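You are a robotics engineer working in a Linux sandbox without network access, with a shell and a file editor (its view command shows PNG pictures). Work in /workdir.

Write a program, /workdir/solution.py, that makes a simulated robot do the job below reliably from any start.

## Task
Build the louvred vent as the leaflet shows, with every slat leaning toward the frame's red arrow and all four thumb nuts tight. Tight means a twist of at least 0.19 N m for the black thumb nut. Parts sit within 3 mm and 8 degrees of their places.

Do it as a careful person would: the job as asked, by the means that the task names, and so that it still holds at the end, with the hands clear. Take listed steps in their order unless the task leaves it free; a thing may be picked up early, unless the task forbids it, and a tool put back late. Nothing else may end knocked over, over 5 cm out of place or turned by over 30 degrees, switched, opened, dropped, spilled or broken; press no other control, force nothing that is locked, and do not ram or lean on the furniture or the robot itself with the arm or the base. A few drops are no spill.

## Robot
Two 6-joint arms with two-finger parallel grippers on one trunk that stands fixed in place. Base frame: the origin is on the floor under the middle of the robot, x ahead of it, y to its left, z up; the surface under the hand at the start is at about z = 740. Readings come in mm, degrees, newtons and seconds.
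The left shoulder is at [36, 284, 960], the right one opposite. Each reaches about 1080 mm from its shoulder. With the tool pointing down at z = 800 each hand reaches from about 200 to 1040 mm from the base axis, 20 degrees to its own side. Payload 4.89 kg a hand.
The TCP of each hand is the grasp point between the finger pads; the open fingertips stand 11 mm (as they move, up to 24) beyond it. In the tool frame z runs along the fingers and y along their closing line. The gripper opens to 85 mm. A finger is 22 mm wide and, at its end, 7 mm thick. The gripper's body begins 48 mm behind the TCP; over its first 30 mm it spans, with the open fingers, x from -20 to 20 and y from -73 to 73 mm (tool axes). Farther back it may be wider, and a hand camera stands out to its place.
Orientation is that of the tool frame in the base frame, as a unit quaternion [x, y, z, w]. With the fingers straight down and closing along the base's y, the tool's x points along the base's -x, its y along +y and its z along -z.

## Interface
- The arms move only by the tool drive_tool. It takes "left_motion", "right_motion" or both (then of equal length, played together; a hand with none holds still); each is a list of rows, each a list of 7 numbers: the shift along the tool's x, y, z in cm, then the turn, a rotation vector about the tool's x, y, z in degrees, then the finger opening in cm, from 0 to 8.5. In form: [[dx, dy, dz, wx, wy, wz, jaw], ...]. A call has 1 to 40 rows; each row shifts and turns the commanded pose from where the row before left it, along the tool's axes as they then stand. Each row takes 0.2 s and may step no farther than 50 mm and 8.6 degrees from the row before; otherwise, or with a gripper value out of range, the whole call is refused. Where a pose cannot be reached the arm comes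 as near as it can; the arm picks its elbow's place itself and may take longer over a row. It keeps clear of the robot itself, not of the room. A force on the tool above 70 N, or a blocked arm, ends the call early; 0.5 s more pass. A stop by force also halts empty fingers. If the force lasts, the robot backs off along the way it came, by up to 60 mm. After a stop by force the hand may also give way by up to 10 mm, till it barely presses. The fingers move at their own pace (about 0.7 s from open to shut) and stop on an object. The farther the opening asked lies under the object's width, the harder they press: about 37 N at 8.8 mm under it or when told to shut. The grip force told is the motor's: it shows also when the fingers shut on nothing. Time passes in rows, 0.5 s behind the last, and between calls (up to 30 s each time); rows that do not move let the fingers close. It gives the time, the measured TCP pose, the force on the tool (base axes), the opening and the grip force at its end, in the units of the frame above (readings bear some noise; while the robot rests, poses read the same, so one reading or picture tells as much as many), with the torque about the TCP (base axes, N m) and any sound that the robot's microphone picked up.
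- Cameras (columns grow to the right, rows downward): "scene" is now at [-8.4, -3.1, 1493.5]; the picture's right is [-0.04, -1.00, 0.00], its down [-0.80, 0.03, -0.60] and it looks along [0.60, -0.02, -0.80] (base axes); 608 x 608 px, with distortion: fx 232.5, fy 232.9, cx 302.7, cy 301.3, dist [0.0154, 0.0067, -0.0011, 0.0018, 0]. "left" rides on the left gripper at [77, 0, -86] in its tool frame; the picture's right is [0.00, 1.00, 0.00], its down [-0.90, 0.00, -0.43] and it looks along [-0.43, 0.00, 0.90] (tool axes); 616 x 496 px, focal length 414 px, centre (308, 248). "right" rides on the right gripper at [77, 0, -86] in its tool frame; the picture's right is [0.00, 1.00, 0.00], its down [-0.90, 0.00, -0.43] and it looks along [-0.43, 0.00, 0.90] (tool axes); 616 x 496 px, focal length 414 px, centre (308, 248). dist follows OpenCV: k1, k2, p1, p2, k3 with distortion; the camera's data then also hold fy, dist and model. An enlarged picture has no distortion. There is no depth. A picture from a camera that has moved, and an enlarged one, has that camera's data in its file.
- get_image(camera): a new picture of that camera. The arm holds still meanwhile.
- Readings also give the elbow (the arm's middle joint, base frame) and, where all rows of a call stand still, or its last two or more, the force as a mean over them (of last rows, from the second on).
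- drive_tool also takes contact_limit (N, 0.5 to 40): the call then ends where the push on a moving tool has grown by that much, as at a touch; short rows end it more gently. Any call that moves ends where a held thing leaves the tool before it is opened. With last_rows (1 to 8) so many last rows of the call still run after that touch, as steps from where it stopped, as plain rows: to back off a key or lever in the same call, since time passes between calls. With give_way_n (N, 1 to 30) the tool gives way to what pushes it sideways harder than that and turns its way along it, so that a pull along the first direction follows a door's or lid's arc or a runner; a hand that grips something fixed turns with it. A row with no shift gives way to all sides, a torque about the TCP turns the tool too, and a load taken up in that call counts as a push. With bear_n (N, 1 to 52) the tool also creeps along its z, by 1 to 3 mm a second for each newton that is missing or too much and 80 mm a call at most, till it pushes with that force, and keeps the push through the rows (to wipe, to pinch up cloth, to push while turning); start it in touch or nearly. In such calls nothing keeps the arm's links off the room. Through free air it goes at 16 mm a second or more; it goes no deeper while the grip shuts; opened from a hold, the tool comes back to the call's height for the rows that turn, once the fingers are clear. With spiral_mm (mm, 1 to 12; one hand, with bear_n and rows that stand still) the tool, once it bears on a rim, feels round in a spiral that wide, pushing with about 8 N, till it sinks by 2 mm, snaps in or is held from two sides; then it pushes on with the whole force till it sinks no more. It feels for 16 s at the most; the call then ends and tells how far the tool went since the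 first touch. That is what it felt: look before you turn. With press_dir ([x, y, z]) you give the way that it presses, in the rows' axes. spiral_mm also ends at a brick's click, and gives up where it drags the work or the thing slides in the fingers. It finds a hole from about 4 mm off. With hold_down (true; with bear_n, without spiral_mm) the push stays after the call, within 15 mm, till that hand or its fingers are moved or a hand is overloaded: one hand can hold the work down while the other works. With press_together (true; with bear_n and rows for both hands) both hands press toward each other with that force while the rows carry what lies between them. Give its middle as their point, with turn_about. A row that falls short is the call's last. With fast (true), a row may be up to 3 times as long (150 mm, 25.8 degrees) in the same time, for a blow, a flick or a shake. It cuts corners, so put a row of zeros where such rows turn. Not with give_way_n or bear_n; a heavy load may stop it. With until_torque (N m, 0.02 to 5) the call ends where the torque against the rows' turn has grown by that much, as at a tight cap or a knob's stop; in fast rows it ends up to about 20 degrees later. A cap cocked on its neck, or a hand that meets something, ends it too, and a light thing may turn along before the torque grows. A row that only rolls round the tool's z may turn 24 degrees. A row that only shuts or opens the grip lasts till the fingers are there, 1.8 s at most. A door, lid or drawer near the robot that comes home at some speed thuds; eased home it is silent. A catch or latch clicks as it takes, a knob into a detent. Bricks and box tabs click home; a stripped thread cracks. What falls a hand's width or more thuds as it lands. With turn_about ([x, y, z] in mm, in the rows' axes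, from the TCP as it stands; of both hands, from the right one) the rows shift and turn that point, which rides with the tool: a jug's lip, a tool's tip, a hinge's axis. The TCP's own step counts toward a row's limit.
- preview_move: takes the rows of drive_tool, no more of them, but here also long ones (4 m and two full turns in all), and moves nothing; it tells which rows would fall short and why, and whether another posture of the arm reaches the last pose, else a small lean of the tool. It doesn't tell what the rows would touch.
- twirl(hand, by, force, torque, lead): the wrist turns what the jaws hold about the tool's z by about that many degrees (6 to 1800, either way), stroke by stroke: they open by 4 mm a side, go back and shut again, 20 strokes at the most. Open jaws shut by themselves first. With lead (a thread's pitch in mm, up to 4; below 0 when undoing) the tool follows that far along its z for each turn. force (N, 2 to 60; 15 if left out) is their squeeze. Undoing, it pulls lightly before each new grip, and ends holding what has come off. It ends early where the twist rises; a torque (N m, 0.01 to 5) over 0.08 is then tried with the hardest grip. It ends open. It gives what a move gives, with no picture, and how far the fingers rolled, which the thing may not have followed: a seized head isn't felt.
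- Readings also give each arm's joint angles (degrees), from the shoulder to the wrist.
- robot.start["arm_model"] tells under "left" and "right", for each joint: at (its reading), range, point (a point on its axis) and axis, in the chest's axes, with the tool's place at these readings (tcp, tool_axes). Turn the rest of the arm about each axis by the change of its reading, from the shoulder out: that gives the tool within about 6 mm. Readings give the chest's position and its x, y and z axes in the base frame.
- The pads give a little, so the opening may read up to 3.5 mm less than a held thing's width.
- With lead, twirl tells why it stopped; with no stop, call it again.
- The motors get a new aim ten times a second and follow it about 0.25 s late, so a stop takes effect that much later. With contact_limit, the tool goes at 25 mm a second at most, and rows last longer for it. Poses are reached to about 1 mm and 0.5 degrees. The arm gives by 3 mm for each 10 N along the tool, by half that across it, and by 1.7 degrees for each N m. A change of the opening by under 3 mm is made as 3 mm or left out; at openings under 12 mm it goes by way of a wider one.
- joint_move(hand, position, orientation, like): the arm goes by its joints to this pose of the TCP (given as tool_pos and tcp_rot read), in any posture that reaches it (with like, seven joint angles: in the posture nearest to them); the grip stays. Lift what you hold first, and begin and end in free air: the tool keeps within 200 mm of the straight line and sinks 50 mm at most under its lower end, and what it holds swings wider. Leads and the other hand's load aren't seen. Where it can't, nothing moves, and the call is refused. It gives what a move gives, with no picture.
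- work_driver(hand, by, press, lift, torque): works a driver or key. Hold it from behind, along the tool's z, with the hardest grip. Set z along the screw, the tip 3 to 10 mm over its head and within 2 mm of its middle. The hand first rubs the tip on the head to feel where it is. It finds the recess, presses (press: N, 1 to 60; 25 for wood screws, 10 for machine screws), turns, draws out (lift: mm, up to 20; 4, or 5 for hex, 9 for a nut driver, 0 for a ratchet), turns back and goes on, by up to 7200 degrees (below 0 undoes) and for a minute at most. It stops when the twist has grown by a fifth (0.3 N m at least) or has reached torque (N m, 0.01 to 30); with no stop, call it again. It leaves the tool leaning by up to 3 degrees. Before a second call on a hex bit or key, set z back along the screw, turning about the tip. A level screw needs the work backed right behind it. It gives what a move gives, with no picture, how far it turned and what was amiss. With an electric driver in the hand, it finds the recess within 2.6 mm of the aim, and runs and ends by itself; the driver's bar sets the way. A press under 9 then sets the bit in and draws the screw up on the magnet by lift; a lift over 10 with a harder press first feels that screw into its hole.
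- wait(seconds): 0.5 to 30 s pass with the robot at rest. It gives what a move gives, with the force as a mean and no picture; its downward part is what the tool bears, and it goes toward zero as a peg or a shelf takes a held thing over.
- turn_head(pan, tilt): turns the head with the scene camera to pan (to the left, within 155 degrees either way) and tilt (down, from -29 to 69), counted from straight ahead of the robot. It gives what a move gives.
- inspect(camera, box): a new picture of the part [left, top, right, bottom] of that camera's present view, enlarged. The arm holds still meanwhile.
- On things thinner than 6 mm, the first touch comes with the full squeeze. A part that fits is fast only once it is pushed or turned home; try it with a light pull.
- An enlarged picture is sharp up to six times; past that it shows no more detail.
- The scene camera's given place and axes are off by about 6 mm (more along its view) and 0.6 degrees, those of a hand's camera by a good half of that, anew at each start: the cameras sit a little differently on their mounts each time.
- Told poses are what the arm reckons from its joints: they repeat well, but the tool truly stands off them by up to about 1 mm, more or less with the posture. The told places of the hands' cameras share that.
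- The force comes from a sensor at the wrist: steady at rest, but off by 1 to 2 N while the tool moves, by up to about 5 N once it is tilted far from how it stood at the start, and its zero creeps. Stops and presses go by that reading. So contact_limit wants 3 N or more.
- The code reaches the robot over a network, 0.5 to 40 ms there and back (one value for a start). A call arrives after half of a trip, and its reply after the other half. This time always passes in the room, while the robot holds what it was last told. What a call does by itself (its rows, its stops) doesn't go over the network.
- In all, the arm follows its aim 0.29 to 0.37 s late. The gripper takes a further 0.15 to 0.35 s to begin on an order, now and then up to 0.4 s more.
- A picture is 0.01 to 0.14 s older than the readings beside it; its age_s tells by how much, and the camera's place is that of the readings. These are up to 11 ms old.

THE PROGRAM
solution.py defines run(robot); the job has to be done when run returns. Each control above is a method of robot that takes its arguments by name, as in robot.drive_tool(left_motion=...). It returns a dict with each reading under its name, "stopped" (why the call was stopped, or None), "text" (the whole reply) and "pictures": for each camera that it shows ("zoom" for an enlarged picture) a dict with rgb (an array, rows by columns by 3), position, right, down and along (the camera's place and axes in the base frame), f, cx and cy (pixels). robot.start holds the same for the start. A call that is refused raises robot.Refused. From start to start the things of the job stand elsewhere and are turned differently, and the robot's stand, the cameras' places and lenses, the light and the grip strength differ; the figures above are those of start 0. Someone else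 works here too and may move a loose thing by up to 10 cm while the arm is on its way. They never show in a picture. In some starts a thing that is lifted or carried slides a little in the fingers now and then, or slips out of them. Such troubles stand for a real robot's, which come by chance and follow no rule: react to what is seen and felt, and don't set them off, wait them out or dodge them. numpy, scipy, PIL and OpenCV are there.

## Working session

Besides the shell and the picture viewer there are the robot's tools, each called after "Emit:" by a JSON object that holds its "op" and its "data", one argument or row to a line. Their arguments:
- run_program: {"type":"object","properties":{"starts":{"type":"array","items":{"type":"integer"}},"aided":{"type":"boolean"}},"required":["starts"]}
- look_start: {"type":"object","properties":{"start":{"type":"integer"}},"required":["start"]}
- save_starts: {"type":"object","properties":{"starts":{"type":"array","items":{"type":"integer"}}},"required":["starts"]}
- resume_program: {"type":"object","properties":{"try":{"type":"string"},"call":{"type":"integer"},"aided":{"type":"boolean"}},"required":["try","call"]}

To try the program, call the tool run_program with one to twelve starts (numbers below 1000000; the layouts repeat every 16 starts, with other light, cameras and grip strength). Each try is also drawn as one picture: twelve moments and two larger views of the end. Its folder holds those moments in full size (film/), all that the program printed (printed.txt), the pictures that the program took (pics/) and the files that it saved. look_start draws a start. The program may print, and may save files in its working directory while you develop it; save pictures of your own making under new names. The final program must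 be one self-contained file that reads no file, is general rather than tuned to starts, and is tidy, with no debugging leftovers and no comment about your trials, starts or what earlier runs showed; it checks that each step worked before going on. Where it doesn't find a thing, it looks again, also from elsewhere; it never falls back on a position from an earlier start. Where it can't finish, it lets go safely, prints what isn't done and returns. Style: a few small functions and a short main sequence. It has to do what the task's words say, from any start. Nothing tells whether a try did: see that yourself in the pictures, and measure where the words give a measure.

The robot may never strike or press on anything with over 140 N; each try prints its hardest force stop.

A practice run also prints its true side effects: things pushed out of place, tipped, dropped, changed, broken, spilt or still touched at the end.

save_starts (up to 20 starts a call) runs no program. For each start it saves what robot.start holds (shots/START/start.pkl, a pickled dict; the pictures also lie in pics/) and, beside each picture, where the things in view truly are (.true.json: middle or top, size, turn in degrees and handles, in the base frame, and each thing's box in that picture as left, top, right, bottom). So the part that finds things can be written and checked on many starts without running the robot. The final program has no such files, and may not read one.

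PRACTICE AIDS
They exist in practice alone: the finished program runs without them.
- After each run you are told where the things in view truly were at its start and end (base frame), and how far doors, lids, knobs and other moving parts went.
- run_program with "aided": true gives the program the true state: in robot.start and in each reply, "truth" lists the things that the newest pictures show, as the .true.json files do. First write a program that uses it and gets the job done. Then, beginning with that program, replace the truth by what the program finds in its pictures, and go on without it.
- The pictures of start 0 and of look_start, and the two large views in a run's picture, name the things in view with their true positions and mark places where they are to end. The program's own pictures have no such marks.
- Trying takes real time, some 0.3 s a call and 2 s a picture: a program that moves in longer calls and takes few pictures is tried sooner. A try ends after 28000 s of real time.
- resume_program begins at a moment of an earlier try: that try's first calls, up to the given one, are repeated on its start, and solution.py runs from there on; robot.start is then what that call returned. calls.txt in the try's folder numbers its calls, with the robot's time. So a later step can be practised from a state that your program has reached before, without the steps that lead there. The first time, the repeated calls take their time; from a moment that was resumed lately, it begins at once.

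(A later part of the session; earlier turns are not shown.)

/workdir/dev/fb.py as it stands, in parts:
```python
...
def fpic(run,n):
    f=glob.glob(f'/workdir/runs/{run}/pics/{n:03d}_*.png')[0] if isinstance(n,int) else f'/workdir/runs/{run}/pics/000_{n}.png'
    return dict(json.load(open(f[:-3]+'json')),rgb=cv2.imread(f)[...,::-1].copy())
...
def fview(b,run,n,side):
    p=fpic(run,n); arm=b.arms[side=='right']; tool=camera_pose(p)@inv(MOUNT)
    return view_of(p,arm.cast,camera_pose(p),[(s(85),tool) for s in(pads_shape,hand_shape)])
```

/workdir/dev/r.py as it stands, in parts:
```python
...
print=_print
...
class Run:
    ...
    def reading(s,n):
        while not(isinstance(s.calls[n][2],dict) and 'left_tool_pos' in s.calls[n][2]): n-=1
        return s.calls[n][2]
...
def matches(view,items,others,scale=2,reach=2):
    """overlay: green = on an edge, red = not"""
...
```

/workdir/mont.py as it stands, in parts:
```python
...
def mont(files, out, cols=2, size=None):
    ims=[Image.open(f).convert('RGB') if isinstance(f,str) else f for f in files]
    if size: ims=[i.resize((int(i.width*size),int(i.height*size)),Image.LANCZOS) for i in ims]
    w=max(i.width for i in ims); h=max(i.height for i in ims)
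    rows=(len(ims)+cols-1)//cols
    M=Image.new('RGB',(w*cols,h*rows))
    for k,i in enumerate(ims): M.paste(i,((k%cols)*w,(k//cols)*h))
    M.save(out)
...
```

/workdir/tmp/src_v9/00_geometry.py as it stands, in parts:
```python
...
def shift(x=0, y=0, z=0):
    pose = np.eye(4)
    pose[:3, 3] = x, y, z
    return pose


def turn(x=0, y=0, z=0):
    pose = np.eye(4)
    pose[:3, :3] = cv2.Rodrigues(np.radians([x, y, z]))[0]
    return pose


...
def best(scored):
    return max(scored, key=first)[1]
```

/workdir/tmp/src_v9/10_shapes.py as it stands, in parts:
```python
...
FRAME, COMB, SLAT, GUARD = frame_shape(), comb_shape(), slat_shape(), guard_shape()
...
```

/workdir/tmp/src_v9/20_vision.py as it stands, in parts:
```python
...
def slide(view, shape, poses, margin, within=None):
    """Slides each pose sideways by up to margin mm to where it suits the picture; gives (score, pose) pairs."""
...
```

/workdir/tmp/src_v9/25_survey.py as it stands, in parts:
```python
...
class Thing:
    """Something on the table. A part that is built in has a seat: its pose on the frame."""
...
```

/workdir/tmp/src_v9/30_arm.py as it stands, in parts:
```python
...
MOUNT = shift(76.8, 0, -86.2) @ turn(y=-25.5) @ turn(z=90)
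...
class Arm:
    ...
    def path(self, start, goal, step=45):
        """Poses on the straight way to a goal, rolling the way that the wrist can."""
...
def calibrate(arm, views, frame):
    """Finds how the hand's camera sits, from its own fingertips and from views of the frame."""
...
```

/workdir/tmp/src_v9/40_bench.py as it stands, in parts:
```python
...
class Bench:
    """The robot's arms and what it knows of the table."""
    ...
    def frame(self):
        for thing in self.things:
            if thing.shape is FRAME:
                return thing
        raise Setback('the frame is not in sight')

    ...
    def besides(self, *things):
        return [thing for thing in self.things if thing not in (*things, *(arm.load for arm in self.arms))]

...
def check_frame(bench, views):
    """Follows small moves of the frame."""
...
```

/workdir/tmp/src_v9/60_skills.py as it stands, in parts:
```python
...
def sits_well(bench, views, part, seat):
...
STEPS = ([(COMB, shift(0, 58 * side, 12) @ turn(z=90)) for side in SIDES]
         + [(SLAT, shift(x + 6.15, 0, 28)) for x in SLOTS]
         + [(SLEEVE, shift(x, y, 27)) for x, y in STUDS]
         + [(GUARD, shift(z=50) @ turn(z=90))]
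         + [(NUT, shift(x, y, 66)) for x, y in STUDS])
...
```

```bash
cd /workdir && ls runs/041_start2013 runs/041_start2013/film && ls runs/041_start2013/pics | tail -8 && cat runs/041_start2013/printed.txt && tail -30 runs/041_start2013/calls.txt | cut -c1-200; cat mont.py
```

```text
runs/041_start2013:
calls.txt
film
film.png
pics
printed.txt
solution.py

runs/041_start2013/film:
00_0s.png
01_41s.png
02_125s.png
03_190s.png
04_297s.png
05_578s.png
06_715s.png
07_918s.png
08_1140s.png
09_1362s.png
10_1998s.png
11_2204s.png
852_left.json
852_left.png
854_left.json
854_left.png
868_left.json
868_left.png
870_left.json
870_left.png
Looking again: the sleeve has slipped out
Looking again: the guard does not sit in its place
The vent is built and its nuts are tight.
778 1886.9 s twirl
779 1951.2 s twirl
780 1985.6 s twirl
781 1998.0 s twirl
782 1999.2 s drive_tool
783 2000.6 s drive_tool
784 2002.7 s drive_tool
785 2002.7 s get_image
786 2004.3 s drive_tool
787 2004.3 s get_image
788 2006.8 s drive_tool
789 2006.8 s get_image
790 2008.2 s drive_tool
791 2008.2 s get_image
792 2010.2 s drive_tool
793 2011.4 s drive_tool
794 2012.8 s drive_tool
795 2013.7 s drive_tool
796 2016.1 s drive_tool
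797 2081.1 s twirl
798 2145.2 s twirl
799 2181.1 s twirl
800 2193.2 s twirl
801 2194.2 s drive_tool
802 2195.6 s drive_tool
803 2197.9 s drive_tool
804 2197.9 s get_image
805 2199.3 s drive_tool
806 2199.3 s get_image
807 2204.3 s drive_tool
import sys
from PIL import Image
def mont(files, out, cols=2, size=None):
    ims=[Image.open(f).convert('RGB') if isinstance(f,str) else f for f in files]
    if size: ims=[i.resize((int(i.width*size),int(i.height*size)),Image.LANCZOS) for i in ims]
    w=max(i.width for i in ims); h=max(i.height for i in ims)
    rows=(len(ims)+cols-1)//cols
    M=Image.new('RGB',(w*cols,h*rows))
    for k,i in enumerate(ims): M.paste(i,((k%cols)*w,(k//cols)*h))
    M.save(out)
if __name__=='__main__':
    mont(sys.argv[4:],sys.argv[1],int(sys.argv[2]),float(sys.argv[3]))
```

View /workdir/runs/041_start2013/film.png

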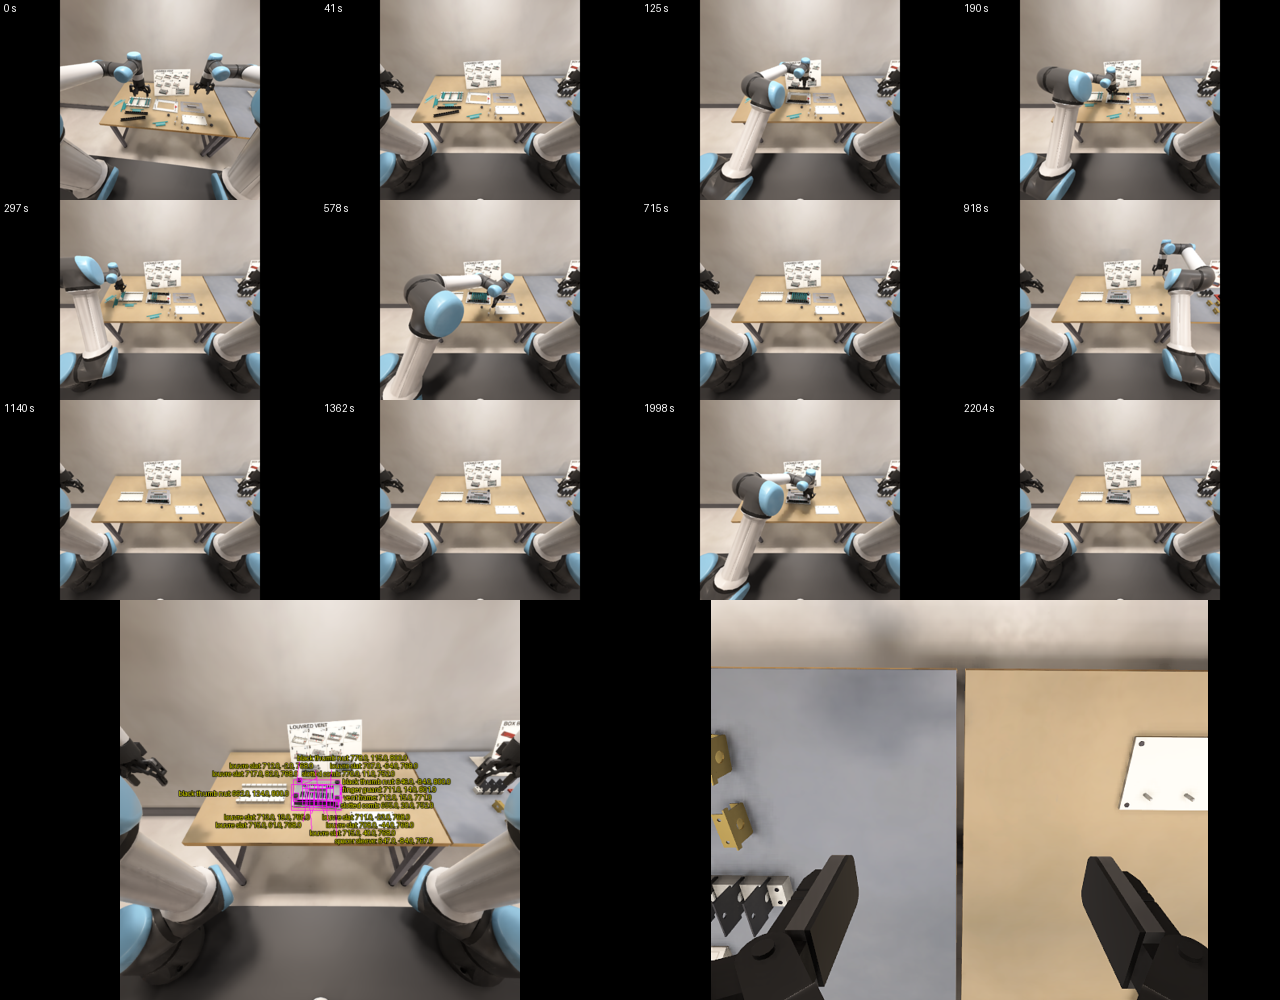

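```bash
cd /workdir && cat dev/fb.py; awk '$2>640 && $2<1200' runs/041_start2013/calls.txt | grep -v drive_tool | awk '{printf "%s:%s:%s  ", $1,$2,$4} END {print ""}'; ls runs/041_start2013/pics | grep png | tr '\n' ' ' | cut -c1-6000
```

```text
# bench from the pictures of a final-build run (no saved states)
from r import *
def fpic(run,n):
    f=glob.glob(f'/workdir/runs/{run}/pics/{n:03d}_*.png')[0] if isinstance(n,int) else f'/workdir/runs/{run}/pics/000_{n}.png'
    return dict(json.load(open(f[:-3]+'json')),rgb=cv2.imread(f)[...,::-1].copy())
def zooms(run): return sorted(int(os.path.basename(f).split('_')[0]) for f in glob.glob(f'/workdir/runs/{run}/pics/*zoom.png'))
def fbench(run,tile0,frame,nbuilt,frame0=None):
    frame0=frame if frame0 is None else frame0
    r=Run('031_start1014')
    class R: start=dict(r.reading(0),pictures={k:fpic(run,k) for k in('scene','left','right')})
    b=Bench(R()); v=top_view([view_of(p,b.cast,camera_pose(p)) for p in [fpic(run,tile0+i) for i in range(7)]])
    b.things=[Thing(FRAME,frame)]
    for shape,seat in STEPS[:nbuilt]:
        t=Thing(shape,frame@seat); t.seat=seat; b.things.append(t)
    v0=top_view([view_of(p,b.cast,camera_pose(p)) for p in [fpic(run,n) for n in zooms(run)[:7]]]); first_things=[]; search(v0,first_things,[LEAFLET,FRAME])
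    b.scene_error=frame0@inv(first_things[1].pose); v0.camera=b.scene_error@v0.camera; first_things=[]; search(v0,first_things,[LEAFLET,FRAME,GUARD,PLATE,RACK])
    b.things+=[t for t in first_things if t.shape not in(FRAME,GUARD)]; v.camera=b.scene_error@v.camera
    for t in b.loose(LEAFLET): log('leaflet',t,fit([v],*t,(2,2,.05,.05,.05,1),b.besides(t))[1])
    b.overview=v; b.front=front_edge(v); search(v,b.things)
    for a in b.arms: a.pose=a.home
    return b
def fview(b,run,n,side):
    p=fpic(run,n); arm=b.arms[side=='right']; tool=camera_pose(p)@inv(MOUNT)
    return view_of(p,arm.cast,camera_pose(p),[(s(85),tool) for s in(pads_shape,hand_shape)])
366:649.6:get_image  375:671.3:get_image  377:672.9:get_image  379:680.4:get_image  381:682.0:get_image  383:686.4:get_image  394:709.0:get_image  396:710.7:get_image  398:715.4:get_image  399:715.4:inspect  400:715.4:inspect  401:715.5:inspect  402:715.5:inspect  403:715.5:inspect  404:715.5:inspect  405:715.6:inspect  407:723.3:get_image  409:725.0:get_image  411:729.6:get_image  418:746.7:get_image  427:765.5:get_image  429:767.2:get_image  431:771.2:get_image  433:772.9:get_image  436:781.4:get_image  438:783.0:get_image  440:787.3:get_image  448:802.4:get_image  457:816.7:get_image  459:818.3:get_image  461:822.5:get_image  462:822.6:inspect  463:822.6:inspect  464:822.6:inspect  465:822.6:inspect  466:822.7:inspect  467:822.7:inspect  468:822.7:inspect  469:823.7:get_image  470:823.8:inspect  471:823.8:inspect  472:823.8:inspect  473:823.9:inspect  474:823.9:inspect  475:823.9:inspect  476:823.9:inspect  478:829.2:get_image  480:830.8:get_image  482:844.0:get_image  484:845.6:get_image  487:860.2:get_image  489:861.9:get_image  491:870.3:get_image  493:872.0:get_image  496:885.3:get_image  498:887.0:get_image  500:895.6:get_image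  502:897.2:get_image  505:909.3:get_image  507:911.0:get_image  509:918.5:get_image  511:920.2:get_image  513:928.4:get_image  515:930.1:get_image  517:939.2:get_image  519:940.9:get_image  521:951.0:get_image  523:955.2:get_image  526:970.7:get_image  528:972.6:get_image  530:981.3:get_image  532:983.0:get_image  534:991.6:get_image  536:993.3:get_image  539:1003.7:get_image  541:1005.4:get_image  543:1013.1:get_image  545:1014.7:get_image  547:1022.8:get_image  549:1024.5:get_image  551:1033.6:get_image  553:1035.2:get_image  555:1047.0:get_image  557:1048.6:get_image  560:1066.2:get_image  562:1067.9:get_image  564:1077.1:get_image  566:1078.8:get_image  568:1087.3:get_image  570:1089.0:get_image  573:1098.6:get_image  575:1100.2:get_image  577:1107.9:get_image  579:1109.6:get_image  581:1117.8:get_image  583:1119.4:get_image  585:1127.9:get_image  587:1129.5:get_image  590:1143.4:get_image  592:1145.1:get_image  594:1154.5:get_image  596:1156.2:get_image  598:1165.7:get_image  600:1167.3:get_image  602:1175.4:get_image  604:1177.1:get_image  606:1186.8:get_image  608:1188.5:get_image  610:1192.7:get_image  
000_left.png 000_right.png 000_scene.png 005_scene.png 006_zoom.png 007_zoom.png 008_zoom.png 009_zoom.png 010_zoom.png 011_zoom.png 012_zoom.png 015_left.png 017_left.png 020_left.png 024_right.png 026_right.png 029_right.png 031_scene.png 032_zoom.png 033_zoom.png 034_zoom.png 035_zoom.png 036_zoom.png 037_zoom.png 038_zoom.png 039_scene.png 040_zoom.png 041_zoom.png 042_zoom.png 043_zoom.png 044_zoom.png 045_zoom.png 046_zoom.png 049_left.png 051_left.png 054_left.png 064_left.png 077_left.png 080_left.png 082_left.png 085_left.png 087_left.png 097_left.png 108_left.png 110_left.png 113_scene.png 114_zoom.png 115_zoom.png 116_zoom.png 117_zoom.png 118_zoom.png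 119_zoom.png 120_zoom.png 122_left.png 125_left.png 127_left.png 137_left.png 147_left.png 149_left.png 151_left.png 154_left.png 156_left.png 164_left.png 175_left.png 178_left.png 180_left.png 182_left.png 184_left.png 192_left.png 202_left.png 204_left.png 207_left.png 209_left.png 211_left.png 219_left.png 229_left.png 231_left.png 233_left.png 235_left.png 238_left.png 247_left.png 255_left.png 257_left.png 260_left.png 262_left.png 264_left.png 272_left.png 281_left.png 283_left.png 285_left.png 287_left.png 290_left.png 297_left.png 306_left.png 308_left.png 310_left.png 312_left.png 314_left.png 322_left.png 331_left.png 333_left.png 335_left.png 337_left.png 339_scene.png 340_zoom.png 341_zoom.png 342_zoom.png 343_zoom.png 344_zoom.png 345_zoom.png 346_zoom.png 348_left.png 350_left.png 352_left.png 360_left.png 369_left.png 371_left.png 374_left.png 376_left.png 378_left.png 385_left.png 395_left.png 397_left.png 399_left.png 401_left.png 403_left.png 411_left.png 420_left.png 422_left.png 424_left.png 426_left.png 429_left.png 440_right.png 442_right.png 444_scene.png 445_zoom.png 446_zoom.png 447_zoom.png 448_zoom.png 449_zoom.png 450_zoom.png 451_zoom.png 453_left.png 455_left.png 457_left.png 464_left.png 474_left.png 476_left.png 478_left.png 480_left.png 483_right.png 485_right.png 487_right.png 496_right.png 505_right.png 507_right.png 509_scene.png 510_zoom.png 511_zoom.png 512_zoom.png 513_zoom.png 514_zoom.png 515_zoom.png 516_zoom.png 517_scene.png 518_zoom.png 519_zoom.png 520_zoom.png 521_zoom.png 522_zoom.png 523_zoom.png 524_zoom.png 526_left.png 528_left.png 530_left.png 532_left.png 535_right.png 537_right.png 540_right.png 542_right.png 545_left.png 547_left.png 549_left.png 551_left.png 554_right.png 556_right.png 559_right.png 561_right.png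 563_right.png 565_right.png 567_right.png 569_right.png 571_right.png 573_right.png 577_left.png 579_left.png 581_left.png 583_left.png 585_left.png 587_left.png 590_right.png 592_right.png 594_right.png 596_right.png 599_right.png 601_right.png 603_right.png 605_right.png 607_right.png 609_right.png 612_left.png 614_left.png 617_left.png 619_left.png 621_left.png 623_left.png 626_right.png 628_right.png 630_right.png 632_right.png 634_right.png 636_right.png 638_right.png 640_right.png 644_left.png 646_left.png 648_left.png 650_left.png 652_left.png 654_left.png 656_left.png 658_left.png 660_left.png 662_left.png 664_left.png 672_left.png 681_left.png 683_left.png 685_scene.png 686_zoom.png 687_zoom.png 688_zoom.png 689_zoom.png 690_zoom.png 691_zoom.png 692_zoom.png 694_right.png 696_right.png 698_right.png 705_right.png 712_right.png 714_right.png 716_right.png 718_right.png 720_right.png 728_right.png 737_right.png 739_right.png 742_left.png 744_left.png 746_left.png 753_left.png 760_left.png 762_left.png 766_right.png 768_right.png 770_right.png 777_right.png 785_right.png 787_right.png 789_right.png 791_right.png 805_right.png 807_right.png 810_left.png 812_left.png 827_left.png 829_left.png 831_left.png 833_left.png 848_left.png 850_left.png 852_left.png 854_left.png 868_left.png 870_left.png 
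```

```bash
cd /workdir && P=runs/041_start2013/pics; python mont.py tmp/m1.png 5 0.5 $P/{395,397,399,401,403,411,420,422,424,426,429}_left.png $P/{440,442}_right.png $P/{453,455,457,464,474,476,478,480}_left.png $P/{483,485,487,496,505,507}_right.png $P/{526,528,530}_left.png
```

```text
(no output)
```

View /workdir/tmp/m1.png

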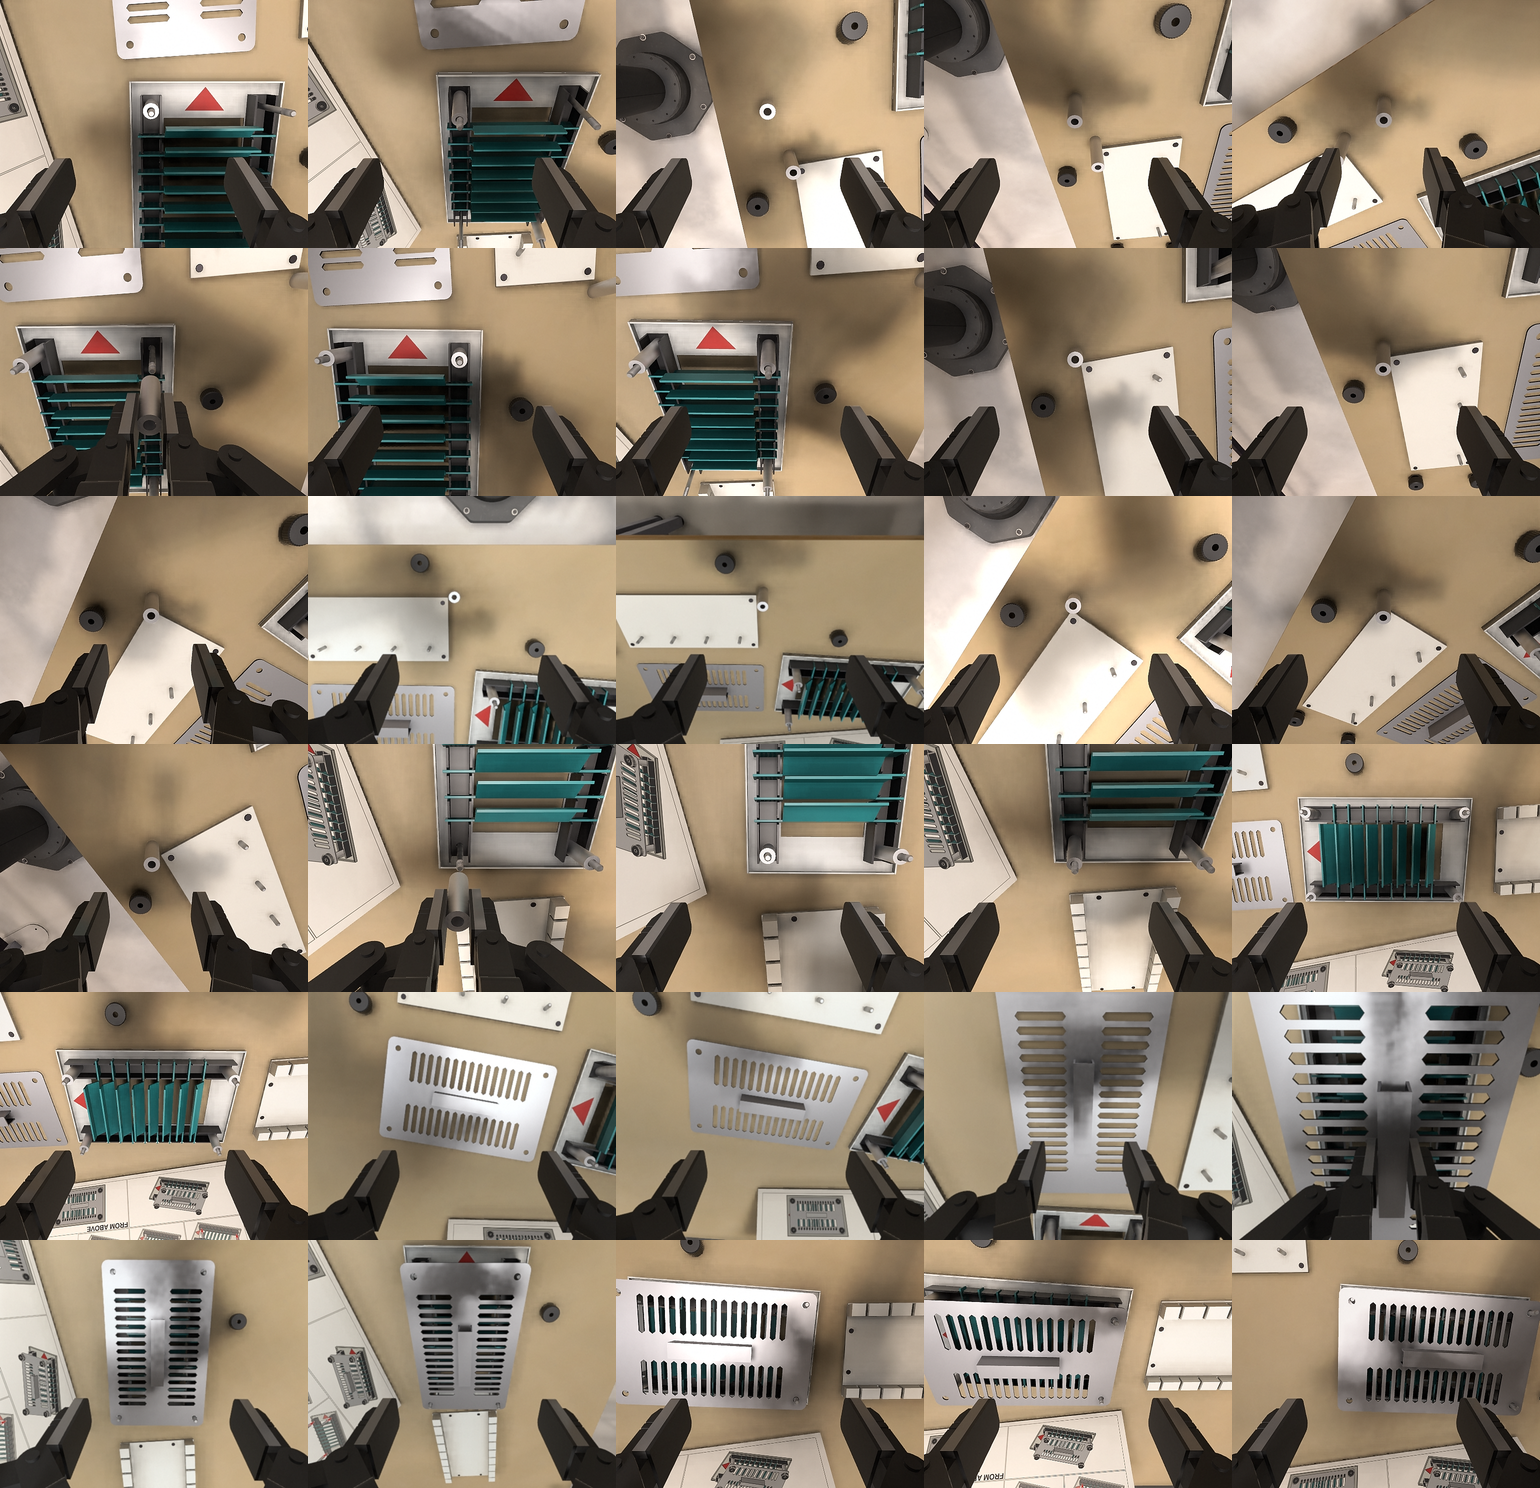

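```bash
cd /workdir/dev && export OMP_NUM_THREADS=1 PYTHONPATH=.:$PYTHONPATH && cat r.py && cat hooks.py | head -150
```

```text
from v import *
import v as V, json
exec(compile(open('/workdir/dev/hooks.py').read(),'hooks','exec'),V.__dict__)
from v import *
from v import _restore,_fmt,_truth_pose,_print
print=_print
V.DEV['dir']='/workdir/tmp'
class Run:
    def __init__(s,name):
        s.dir=glob.glob(f'/workdir/runs/{name}')[0]; s.calls=pickle.load(open(s.dir+'/calls.pkl','rb'))
        s.states=pickle.load(open(s.dir+'/states.pkl','rb')) if os.path.exists(s.dir+'/states.pkl') else {}
        files=sorted(glob.glob(s.dir+'/pics/*.png'),key=lambda f:int(os.path.basename(f).split('_')[0])); files=[f for f in files if not os.path.basename(f).startswith('000_')]
        idx=[i for i,c in enumerate(s.calls) if i and isinstance(c[2],dict) and c[2]['pictures']]
        s.files=dict(zip(idx,files[-len(idx):])) if len(idx)<=len(files) else dict(zip(idx,files))
        s.log=open(s.dir+'/log.txt').read().split('\n')
    def picture(s,n):
        p=dict(list(s.calls[n][2]['pictures'].values())[0]); p['rgb']=cv2.imread(s.files[n])[...,::-1].copy(); return p
    def start_pictures(s):
        return {k:dict(p,rgb=cv2.imread(f'{s.dir}/pics/000_{k}.png')[...,::-1].copy()) for k,p in s.calls[0][2]['pictures'].items()}
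    def top(s,n):
        c=cast_of(s.start_pictures()['scene']); return top_view([view_of(p,c,camera_pose(p)) for p in s.tiles(n)[0]])
    def reading(s,n):
        while not(isinstance(s.calls[n][2],dict) and 'left_tool_pos' in s.calls[n][2]): n-=1
        return s.calls[n][2]
    def truth(s,n): return s.calls[n][2].get('truth',[])
    def tiles(s,n):
        while s.calls[n][0]!='inspect' or s.calls[n][1]['camera']!='scene': n-=1
        a=n
        while s.calls[a-1][0]=='inspect': a-=1
        return [s.picture(i) for i in range(a,n+1)],a-1
    def bench(s,n,after=False):
        """state just before call n's reply is used"""
        class R:
            start=dict(s.reading(n),pictures=s.start_pictures())
            def get_image(_,camera): return dict(pictures={camera:s.picture(n)})
        b=Bench(R()); _restore(b,s.states[n if after else n-1]); V.DEV['truth']=s.truth(n); V.DEV['n']=n
        return b
    def view(s,n):
        b=s.bench(n); arm=b.arms[s.calls[n][1]['camera']=='right']; return b,arm,arm.view()
    def find(s,tag): return [int(l.split()[0][1:]) for l in s.log if l.startswith('#') and ' '.join(l.split()[3:]).startswith(tag)]
def matches(view,items,others,scale=2,reach=2):
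    """overlay: green = on an edge, red = not"""
    im=cv2.resize(view.rgb.clip(0,255).astype('u1'),None,fx=scale,fy=scale,interpolation=cv2.INTER_CUBIC); stats=[]
    for shape,pose in items:
        for tint,pts,out in outline(view,shape,pose,[o for o in others if shape is items[0][0] or o[0] is not shape]):
            px=view.pixels(apply(inv(view.camera)@pose,pts)); off,sure=edges(view,tint,px,out,reach); m=sure*np.exp(-.5*off**2/1.2**2)
            stats.append('%s/%s %d %.2f'%(shape.name,tint,len(m),m.mean()))
            for (u,v),k in zip((px+.5)*scale-.5,m): cv2.circle(im,(int(round(u)),int(round(v))),1,(int(255*(1-k)),int(255*k),0),-1)
    return Image.fromarray(im),stats
def overview(r,n,b):
    v=r.top(n); v.camera=b.scene_error@v.camera; b.overview=v; b.front=front_edge(v); return v


# ---------------------------------------------------------------- dev hooks
import os, pickle, time, traceback
np.set_printoptions(precision=2, suppress=True, linewidth=200)
DEV = dict(n=0, t=0, truth=[], pics=0, calls=[], dir='.', quiet=False, states={}, bench=None)
def _truth_pose(t):
    n = t['name'].split()[-1]
    P = shift(*t['centre']) @ turn(z=t['yaw']) @ turn(y=t['tilt'])
    if n in ('frame', 'guard'): P[2, 3] = t['foot_top_z'][0]
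    return P @ turn(z=90) if n in ('comb', 'guard') else P
def _fmt(a):
    if isinstance(a, Thing):
        P = a.pose; r = inv(level(P)) @ P
        s = '%s %s yaw %.1f tilt %.1f pitch %.1f' % (a.shape.name, P[:3, 3].round(1), turn_of(level(P))[2], np.degrees(np.arctan2(r[0, 2], r[2, 2])), np.degrees(np.arcsin(np.clip(r[2, 1], -1, 1))))
        if hasattr(a, 'match'): s += ' m%.2f' % a.match
        c = [(norm(_truth_pose(t)[:3, 3] - P[:3, 3]), i) for i, t in enumerate(DEV['truth']) if t['name'].endswith(a.shape.name)]
        if c and min(c)[0] < 30:
            t = DEV['truth'][min(c)[1]]; s += ' (true %s y%d t%d)' % ((_truth_pose(t) - P)[:3, 3].round(1), t['yaw'], t['tilt'])
        return s
    if isinstance(a, str): return a.split('hand): ')[-1]
    if isinstance(a, (float, np.floating)): return '%.2f' % a
    if isinstance(a, (list, tuple)): return '[' + ' '.join(map(_fmt, a)) + ']'
    return str(a)
def offset(pivot, a, b):
    d = inv(pivot) @ b @ inv(a) @ pivot
    return ' '.join('%.1f' % x for x in [*d[:3, 3], *turn_of(d)])
def true_offset(pivot, shape, pose):
    c = [t for t in DEV['truth'] if t['name'].endswith(shape.name) and norm(t['centre'] - pose[:3, 3]) < 30]
    if not c: return ''
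    t = min(c, key=lambda t: norm(t['centre'] - pose[:3, 3])); centre = apply(pose, (0, 0, 11 * (shape is GUARD)))
    return 'TRUE %s tilt %d height %d' % (((t['centre'] - centre) @ pivot[:3, :3]).round(1), t['tilt'], t['foot_top_z'][1] - t['foot_top_z'][0])
def log(*a):
    line = '#%d %ds c%d ' % (DEV['n'], DEV['t'], time.process_time()) + ' '.join(map(_fmt, a))
    if DEV['dir'] == '.':
        with open('log.txt', 'a') as f: f.write(line + '\n')
    elif not DEV['quiet']: _print(line)
_print = print
def print(*a):
    log('PRINT', *a)
    if DEV['dir'] == '.': _print('#%d' % DEV['n'], *a)
def show(tag, views, items):
    if DEV['quiet']: return
    ims = []
    for view in views if isinstance(views, list) else [views]:
        im = view.rgb.clip(0, 255).astype('u1')
        for shape, pose in items:
            for tint, pts, out in outline(view, shape, pose):
                px = view.pixels(apply(inv(view.camera) @ pose, pts)).round().astype(int); im[px[:, 1], px[:, 0]] = 255, 0, 255
        ims.append(im)
    cv2.imwrite('%s/v%04d_%s.jpg' % (DEV['dir'], DEV['n'], tag), np.hstack(ims)[..., ::-1], [cv2.IMWRITE_JPEG_QUALITY, 92, cv2.IMWRITE_JPEG_SAMPLING_FACTOR, cv2.IMWRITE_JPEG_SAMPLING_FACTOR_444])
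def _strip(reply):
    reply = dict(reply)
    reply['pictures'] = {k: {a: b for a, b in p.items() if a != 'rgb'} for k, p in reply.get('pictures', {}).items()}
    return reply
_init = Bench.__init__
def _init2(self, robot):
    _init(self, robot); DEV['bench'] = self
Bench.__init__ = _init2
def _state():
    b = DEV['bench']
    if b is None: return None
    return dict(things=[(t.shape.name, {k: v for k, v in vars(t).items() if k != 'shape'}) for t in b.things], error=b.scene_error,
                arms=[dict(mount=a.mount, jaw=a.jaw, hold=a.hold, load=b.things.index(a.load) if a.load in b.things else None, pose=a.pose, width=a.width) for a in b.arms])
def _restore(b, st):
    kinds = {s.name: s for s in COUNTS}; b.things = []
    for name, d in st['things']:
        t = Thing(kinds[name], d['pose']); vars(t).update(d); b.things.append(t)
    b.scene_error = st['error']
    for a, d in zip(b.arms, st['arms']):
        a.mount, a.jaw, a.hold, a.load = d['mount'], d['jaw'], d['hold'], None if d['load'] is None else b.things[d['load']]
class Recorder:
    def __init__(s, robot):
        s.robot, s.start, s.Refused = robot, robot.start, robot.Refused
        DEV['calls'].append(('start', {}, _strip(robot.start))); DEV['truth'] = robot.start.get('truth', [])
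    def __getattr__(s, name):
        def call(**k):
            DEV['states'][DEV['n']] = _state()
            DEV['n'] += 1
            try: reply = getattr(s.robot, name)(**k)
            except s.Refused as e:
                DEV['calls'].append((name, k, str(e))); log('REFUSED', name, str(e)[:200]); raise
            DEV['calls'].append((name, k, _strip(reply))); DEV['t'] = reply.get('time_s', DEV['t'])
            if name == 'get_image': DEV['truth'] = reply.get('truth', [])
            return reply
        return call
_run = run
def run(robot):
    try: _run(Recorder(robot))
    except Exception: log(traceback.format_exc()); _print(traceback.format_exc())
    finally: log('end'); DEV['states'][DEV['n']] = _state(); pickle.dump(DEV['calls'], open('calls.pkl', 'wb')); pickle.dump(DEV['states'], open('states.pkl', 'wb'))
```

```bash
cd /workdir/dev && export OMP_NUM_THREADS=1 PYTHONPATH=.:$PYTHONPATH && cat > t60.py <<'E'
from fb import *
import sys
def fcal(run,frame):
    r=Run('031_start1014')
    class R: start=dict(r.reading(0),pictures={k:fpic(run,k) for k in('scene','left','right')})
    b=Bench(R()); b.things=[Thing(FRAME,frame)]
    for arm in b.arms:
        ns=sorted(int(os.path.basename(f).split('_')[0]) for f in glob.glob(f'/workdir/runs/{run}/pics/*_{arm.side}.png'))[1:4]
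        views=[fview(b,run,n,arm.side) for n in ns]
        b.frame.pose,m=calibrate(arm,views,best(slide(views[1],FRAME,[b.frame.pose],60)))
    return b
def cview(b,run,n):
    side=glob.glob(f'/workdir/runs/{run}/pics/{n:03d}_*.png')[0].split('_')[-1][:-4]
    v=fview(b,run,n,side); v.camera=v.camera@inv(MOUNT)@b.arms[side=='right'].mount; return v
def addbuilt(b,n):
    for shape,seat in STEPS[:n]:
        t=Thing(shape,b.frame.pose@seat); t.seat=seat; b.things.append(t)
if __name__=='__main__':
    run='041_start2013'; b=fcal(run,shift(712,15,740)@turn(z=-95)); addbuilt(b,14)
    check_frame(b,[cview(b,run,n) for n in (478,480)])
    shape,seat=STEPS[14]; g=Thing(shape,b.frame.pose@seat); g.seat=seat; b.things.append(g)
    for ns in (505,507),(526,528),(660,662),(681,683):
        views=[cview(b,run,n) for n in ns]
        check_frame(b,views); print(sits_well(b,views,g,seat))
        ims=[matches(v,[g],b.besides(g),1.3) for v in views]; print([i[1] for i in ims])
        for n,i in zip(ns,ims): i[0].save(f'/workdir/tmp/g{n}.png')
E
python t60.py; cd ..; python mont.py tmp/m1.png 2 1 tmp/g{505,507,526,528}.png
```

```text
#0 0s c1 calibrated left [ 2.58  1.46  5.9   0.18 -0.08  0.17 -1.32  1.84  0.02  0.    0.    0.57] 0.90
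#0 0s c1 calibrated right [-3.9   0.25 -3.53  0.44 -0.13 -0.28  5.34 -1.25 -0.02 -0.    0.   -0.07] 0.87
#0 0s c1 frame -1.4 2.6 0.0 -0.0 0.0 0.0 0.72 frame [714.3  16.3 740. ] yaw -94.5 tilt 0.0 pitch 0.0
#0 0s c2 frame 1.5 -2.7 -0.0 0.0 -0.0 -0.2 0.42 frame [711.5  15.  740. ] yaw -94.6 tilt 0.0 pitch 0.0
#0 0s c2 seat [ 0.56 -1.47  3.43] [-1.   -0.12  0.17] 0.50 guard [711.9  13.5 793.4] yaw -4.5 tilt -0.1 pitch -1.0
False
[['guard/grey 86 0.61', 'guard/metal 110 0.62'], ['guard/grey 86 0.40', 'guard/metal 108 0.38']]
#0 0s c3 frame -1.6 2.5 0.0 -0.0 0.0 0.1 0.42 frame [714.1  16.4 740. ] yaw -94.6 tilt 0.0 pitch 0.0
#0 0s c3 seat [ 0.08 -0.44  1.31] [-0.03 -0.06  0.21] 0.35 guard [714.1  16.  791.3] yaw -4.3 tilt -0.1 pitch -0.0
False
[['guard/grey 74 0.26', 'guard/metal 118 0.39'], ['guard/grey 73 0.26', 'guard/metal 82 0.46']]
#0 0s c4 frame 0.2 0.3 0.0 -0.0 0.0 0.0 0.44 frame [714.3  16.2 740. ] yaw -94.5 tilt 0.0 pitch 0.0
#0 0s c4 seat [ 0.37 -1.86  5.23] [-0.76  0.18  0.62] 0.52 guard [714.5  14.3 795.2] yaw -3.9 tilt 0.2 pitch -0.8
False
[['guard/grey 86 0.47', 'guard/metal 109 0.70'], ['guard/grey 87 0.39', 'guard/metal 107 0.49']]
#0 0s c5 frame 0.7 -0.9 0.0 0.0 0.0 0.0 0.66 frame [713.3  15.6 740. ] yaw -94.5 tilt 0.0 pitch 0.0
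#0 0s c5 seat [-0.1  -0.11  0.74] [-0.22 -0.01  0.09] 0.73 guard [713.2  15.5 790.7] yaw -4.4 tilt -0.0 pitch -0.2
True
[['guard/grey 87 0.86', 'guard/metal 110 0.73'], ['guard/grey 87 0.62', 'guard/metal 108 0.71']]
```

View /workdir/tmp/m1.png

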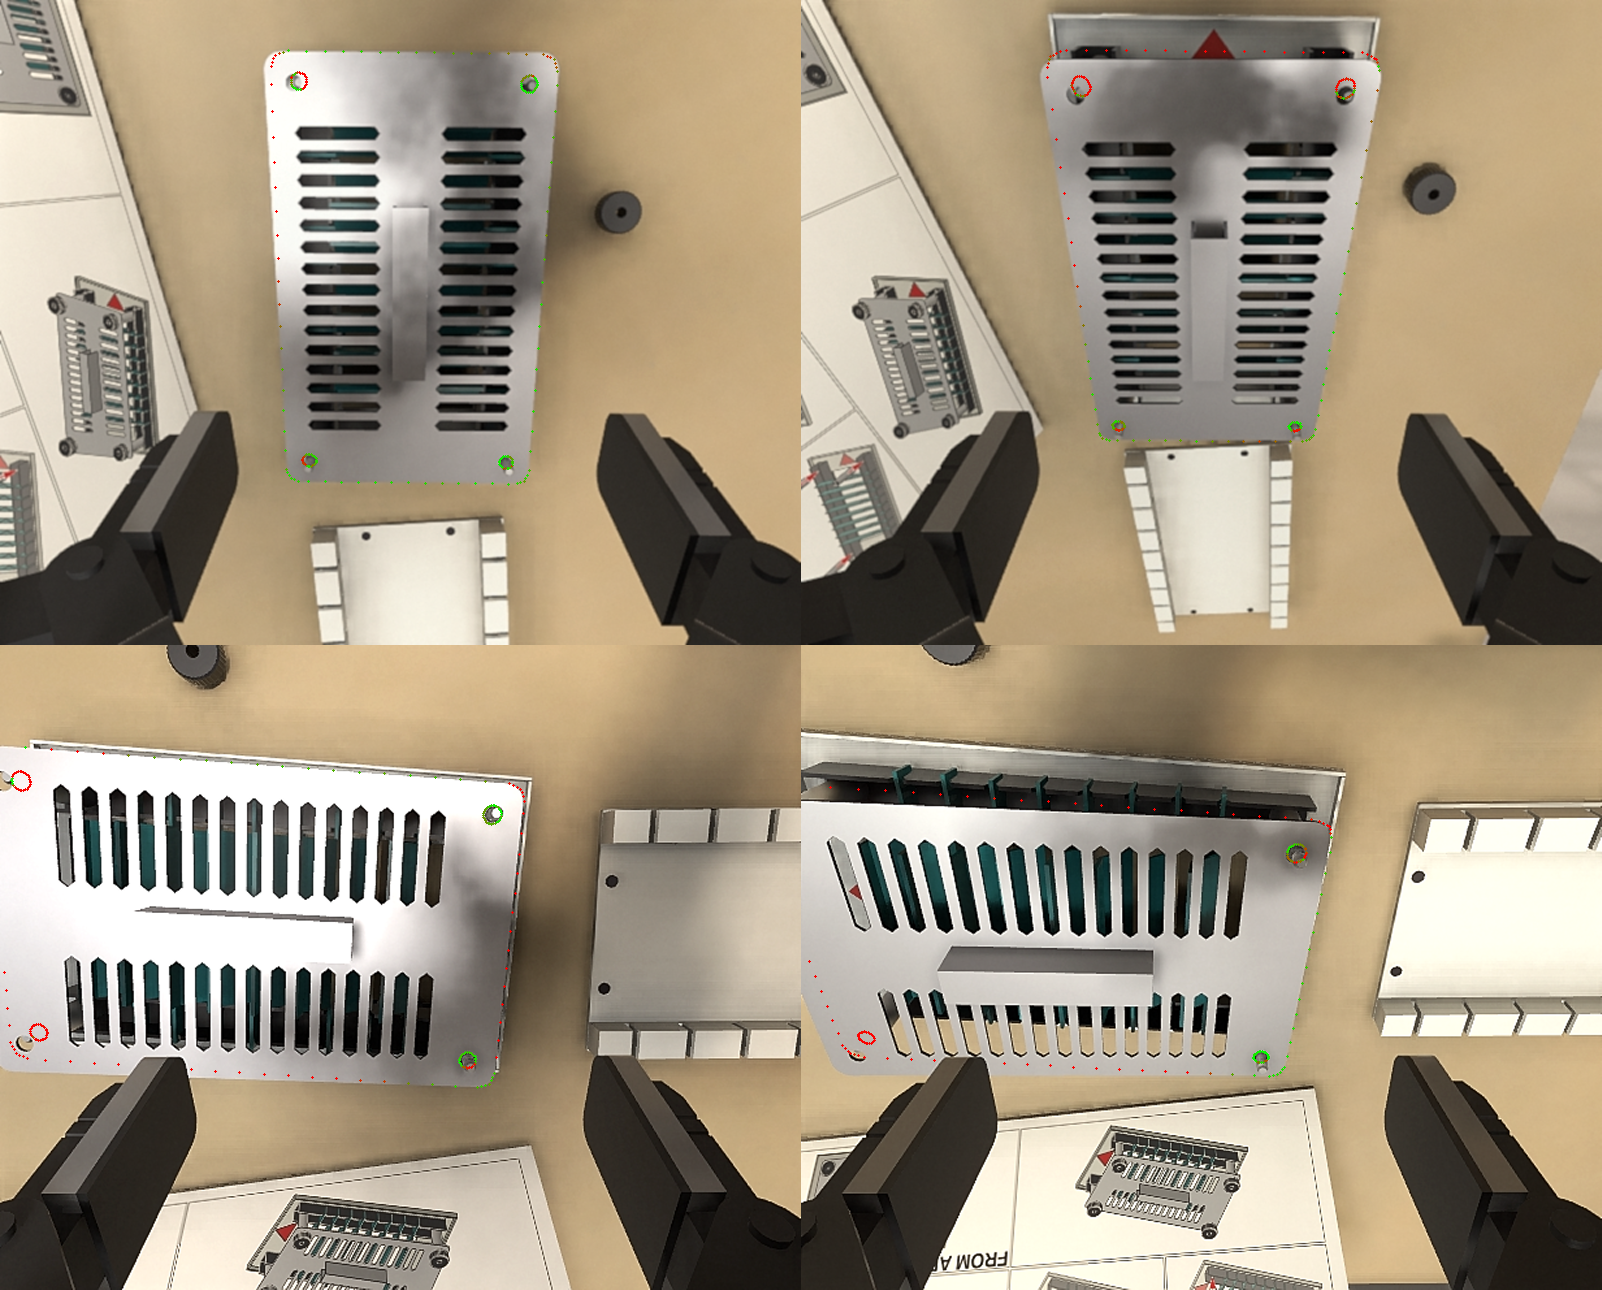

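```bash
cd /workdir && python - <<'E'
import glob,os
from PIL import Image
from mont import mont
ims=[];ends=[]
for s in range(2012,2024):
    fs=sorted(glob.glob(f'runs/041_start{s}/pics/*.png'),key=lambda f:int(os.path.basename(f).split('_')[0]))
    ims.append(fs[-1])
    e=Image.open(sorted(glob.glob(f'runs/041_start{s}/film/*.png'))[-1]).convert('RGB'); w=e.width/608
    ends.append(e.crop((int(90*w),int(170*w),int(520*w),int(400*w))).resize((516,276),Image.LANCZOS))
mont(ims,'tmp/m1.png',4,.62); mont(ends,'tmp/m2.png',3)
E
```

```text
(no output)
```

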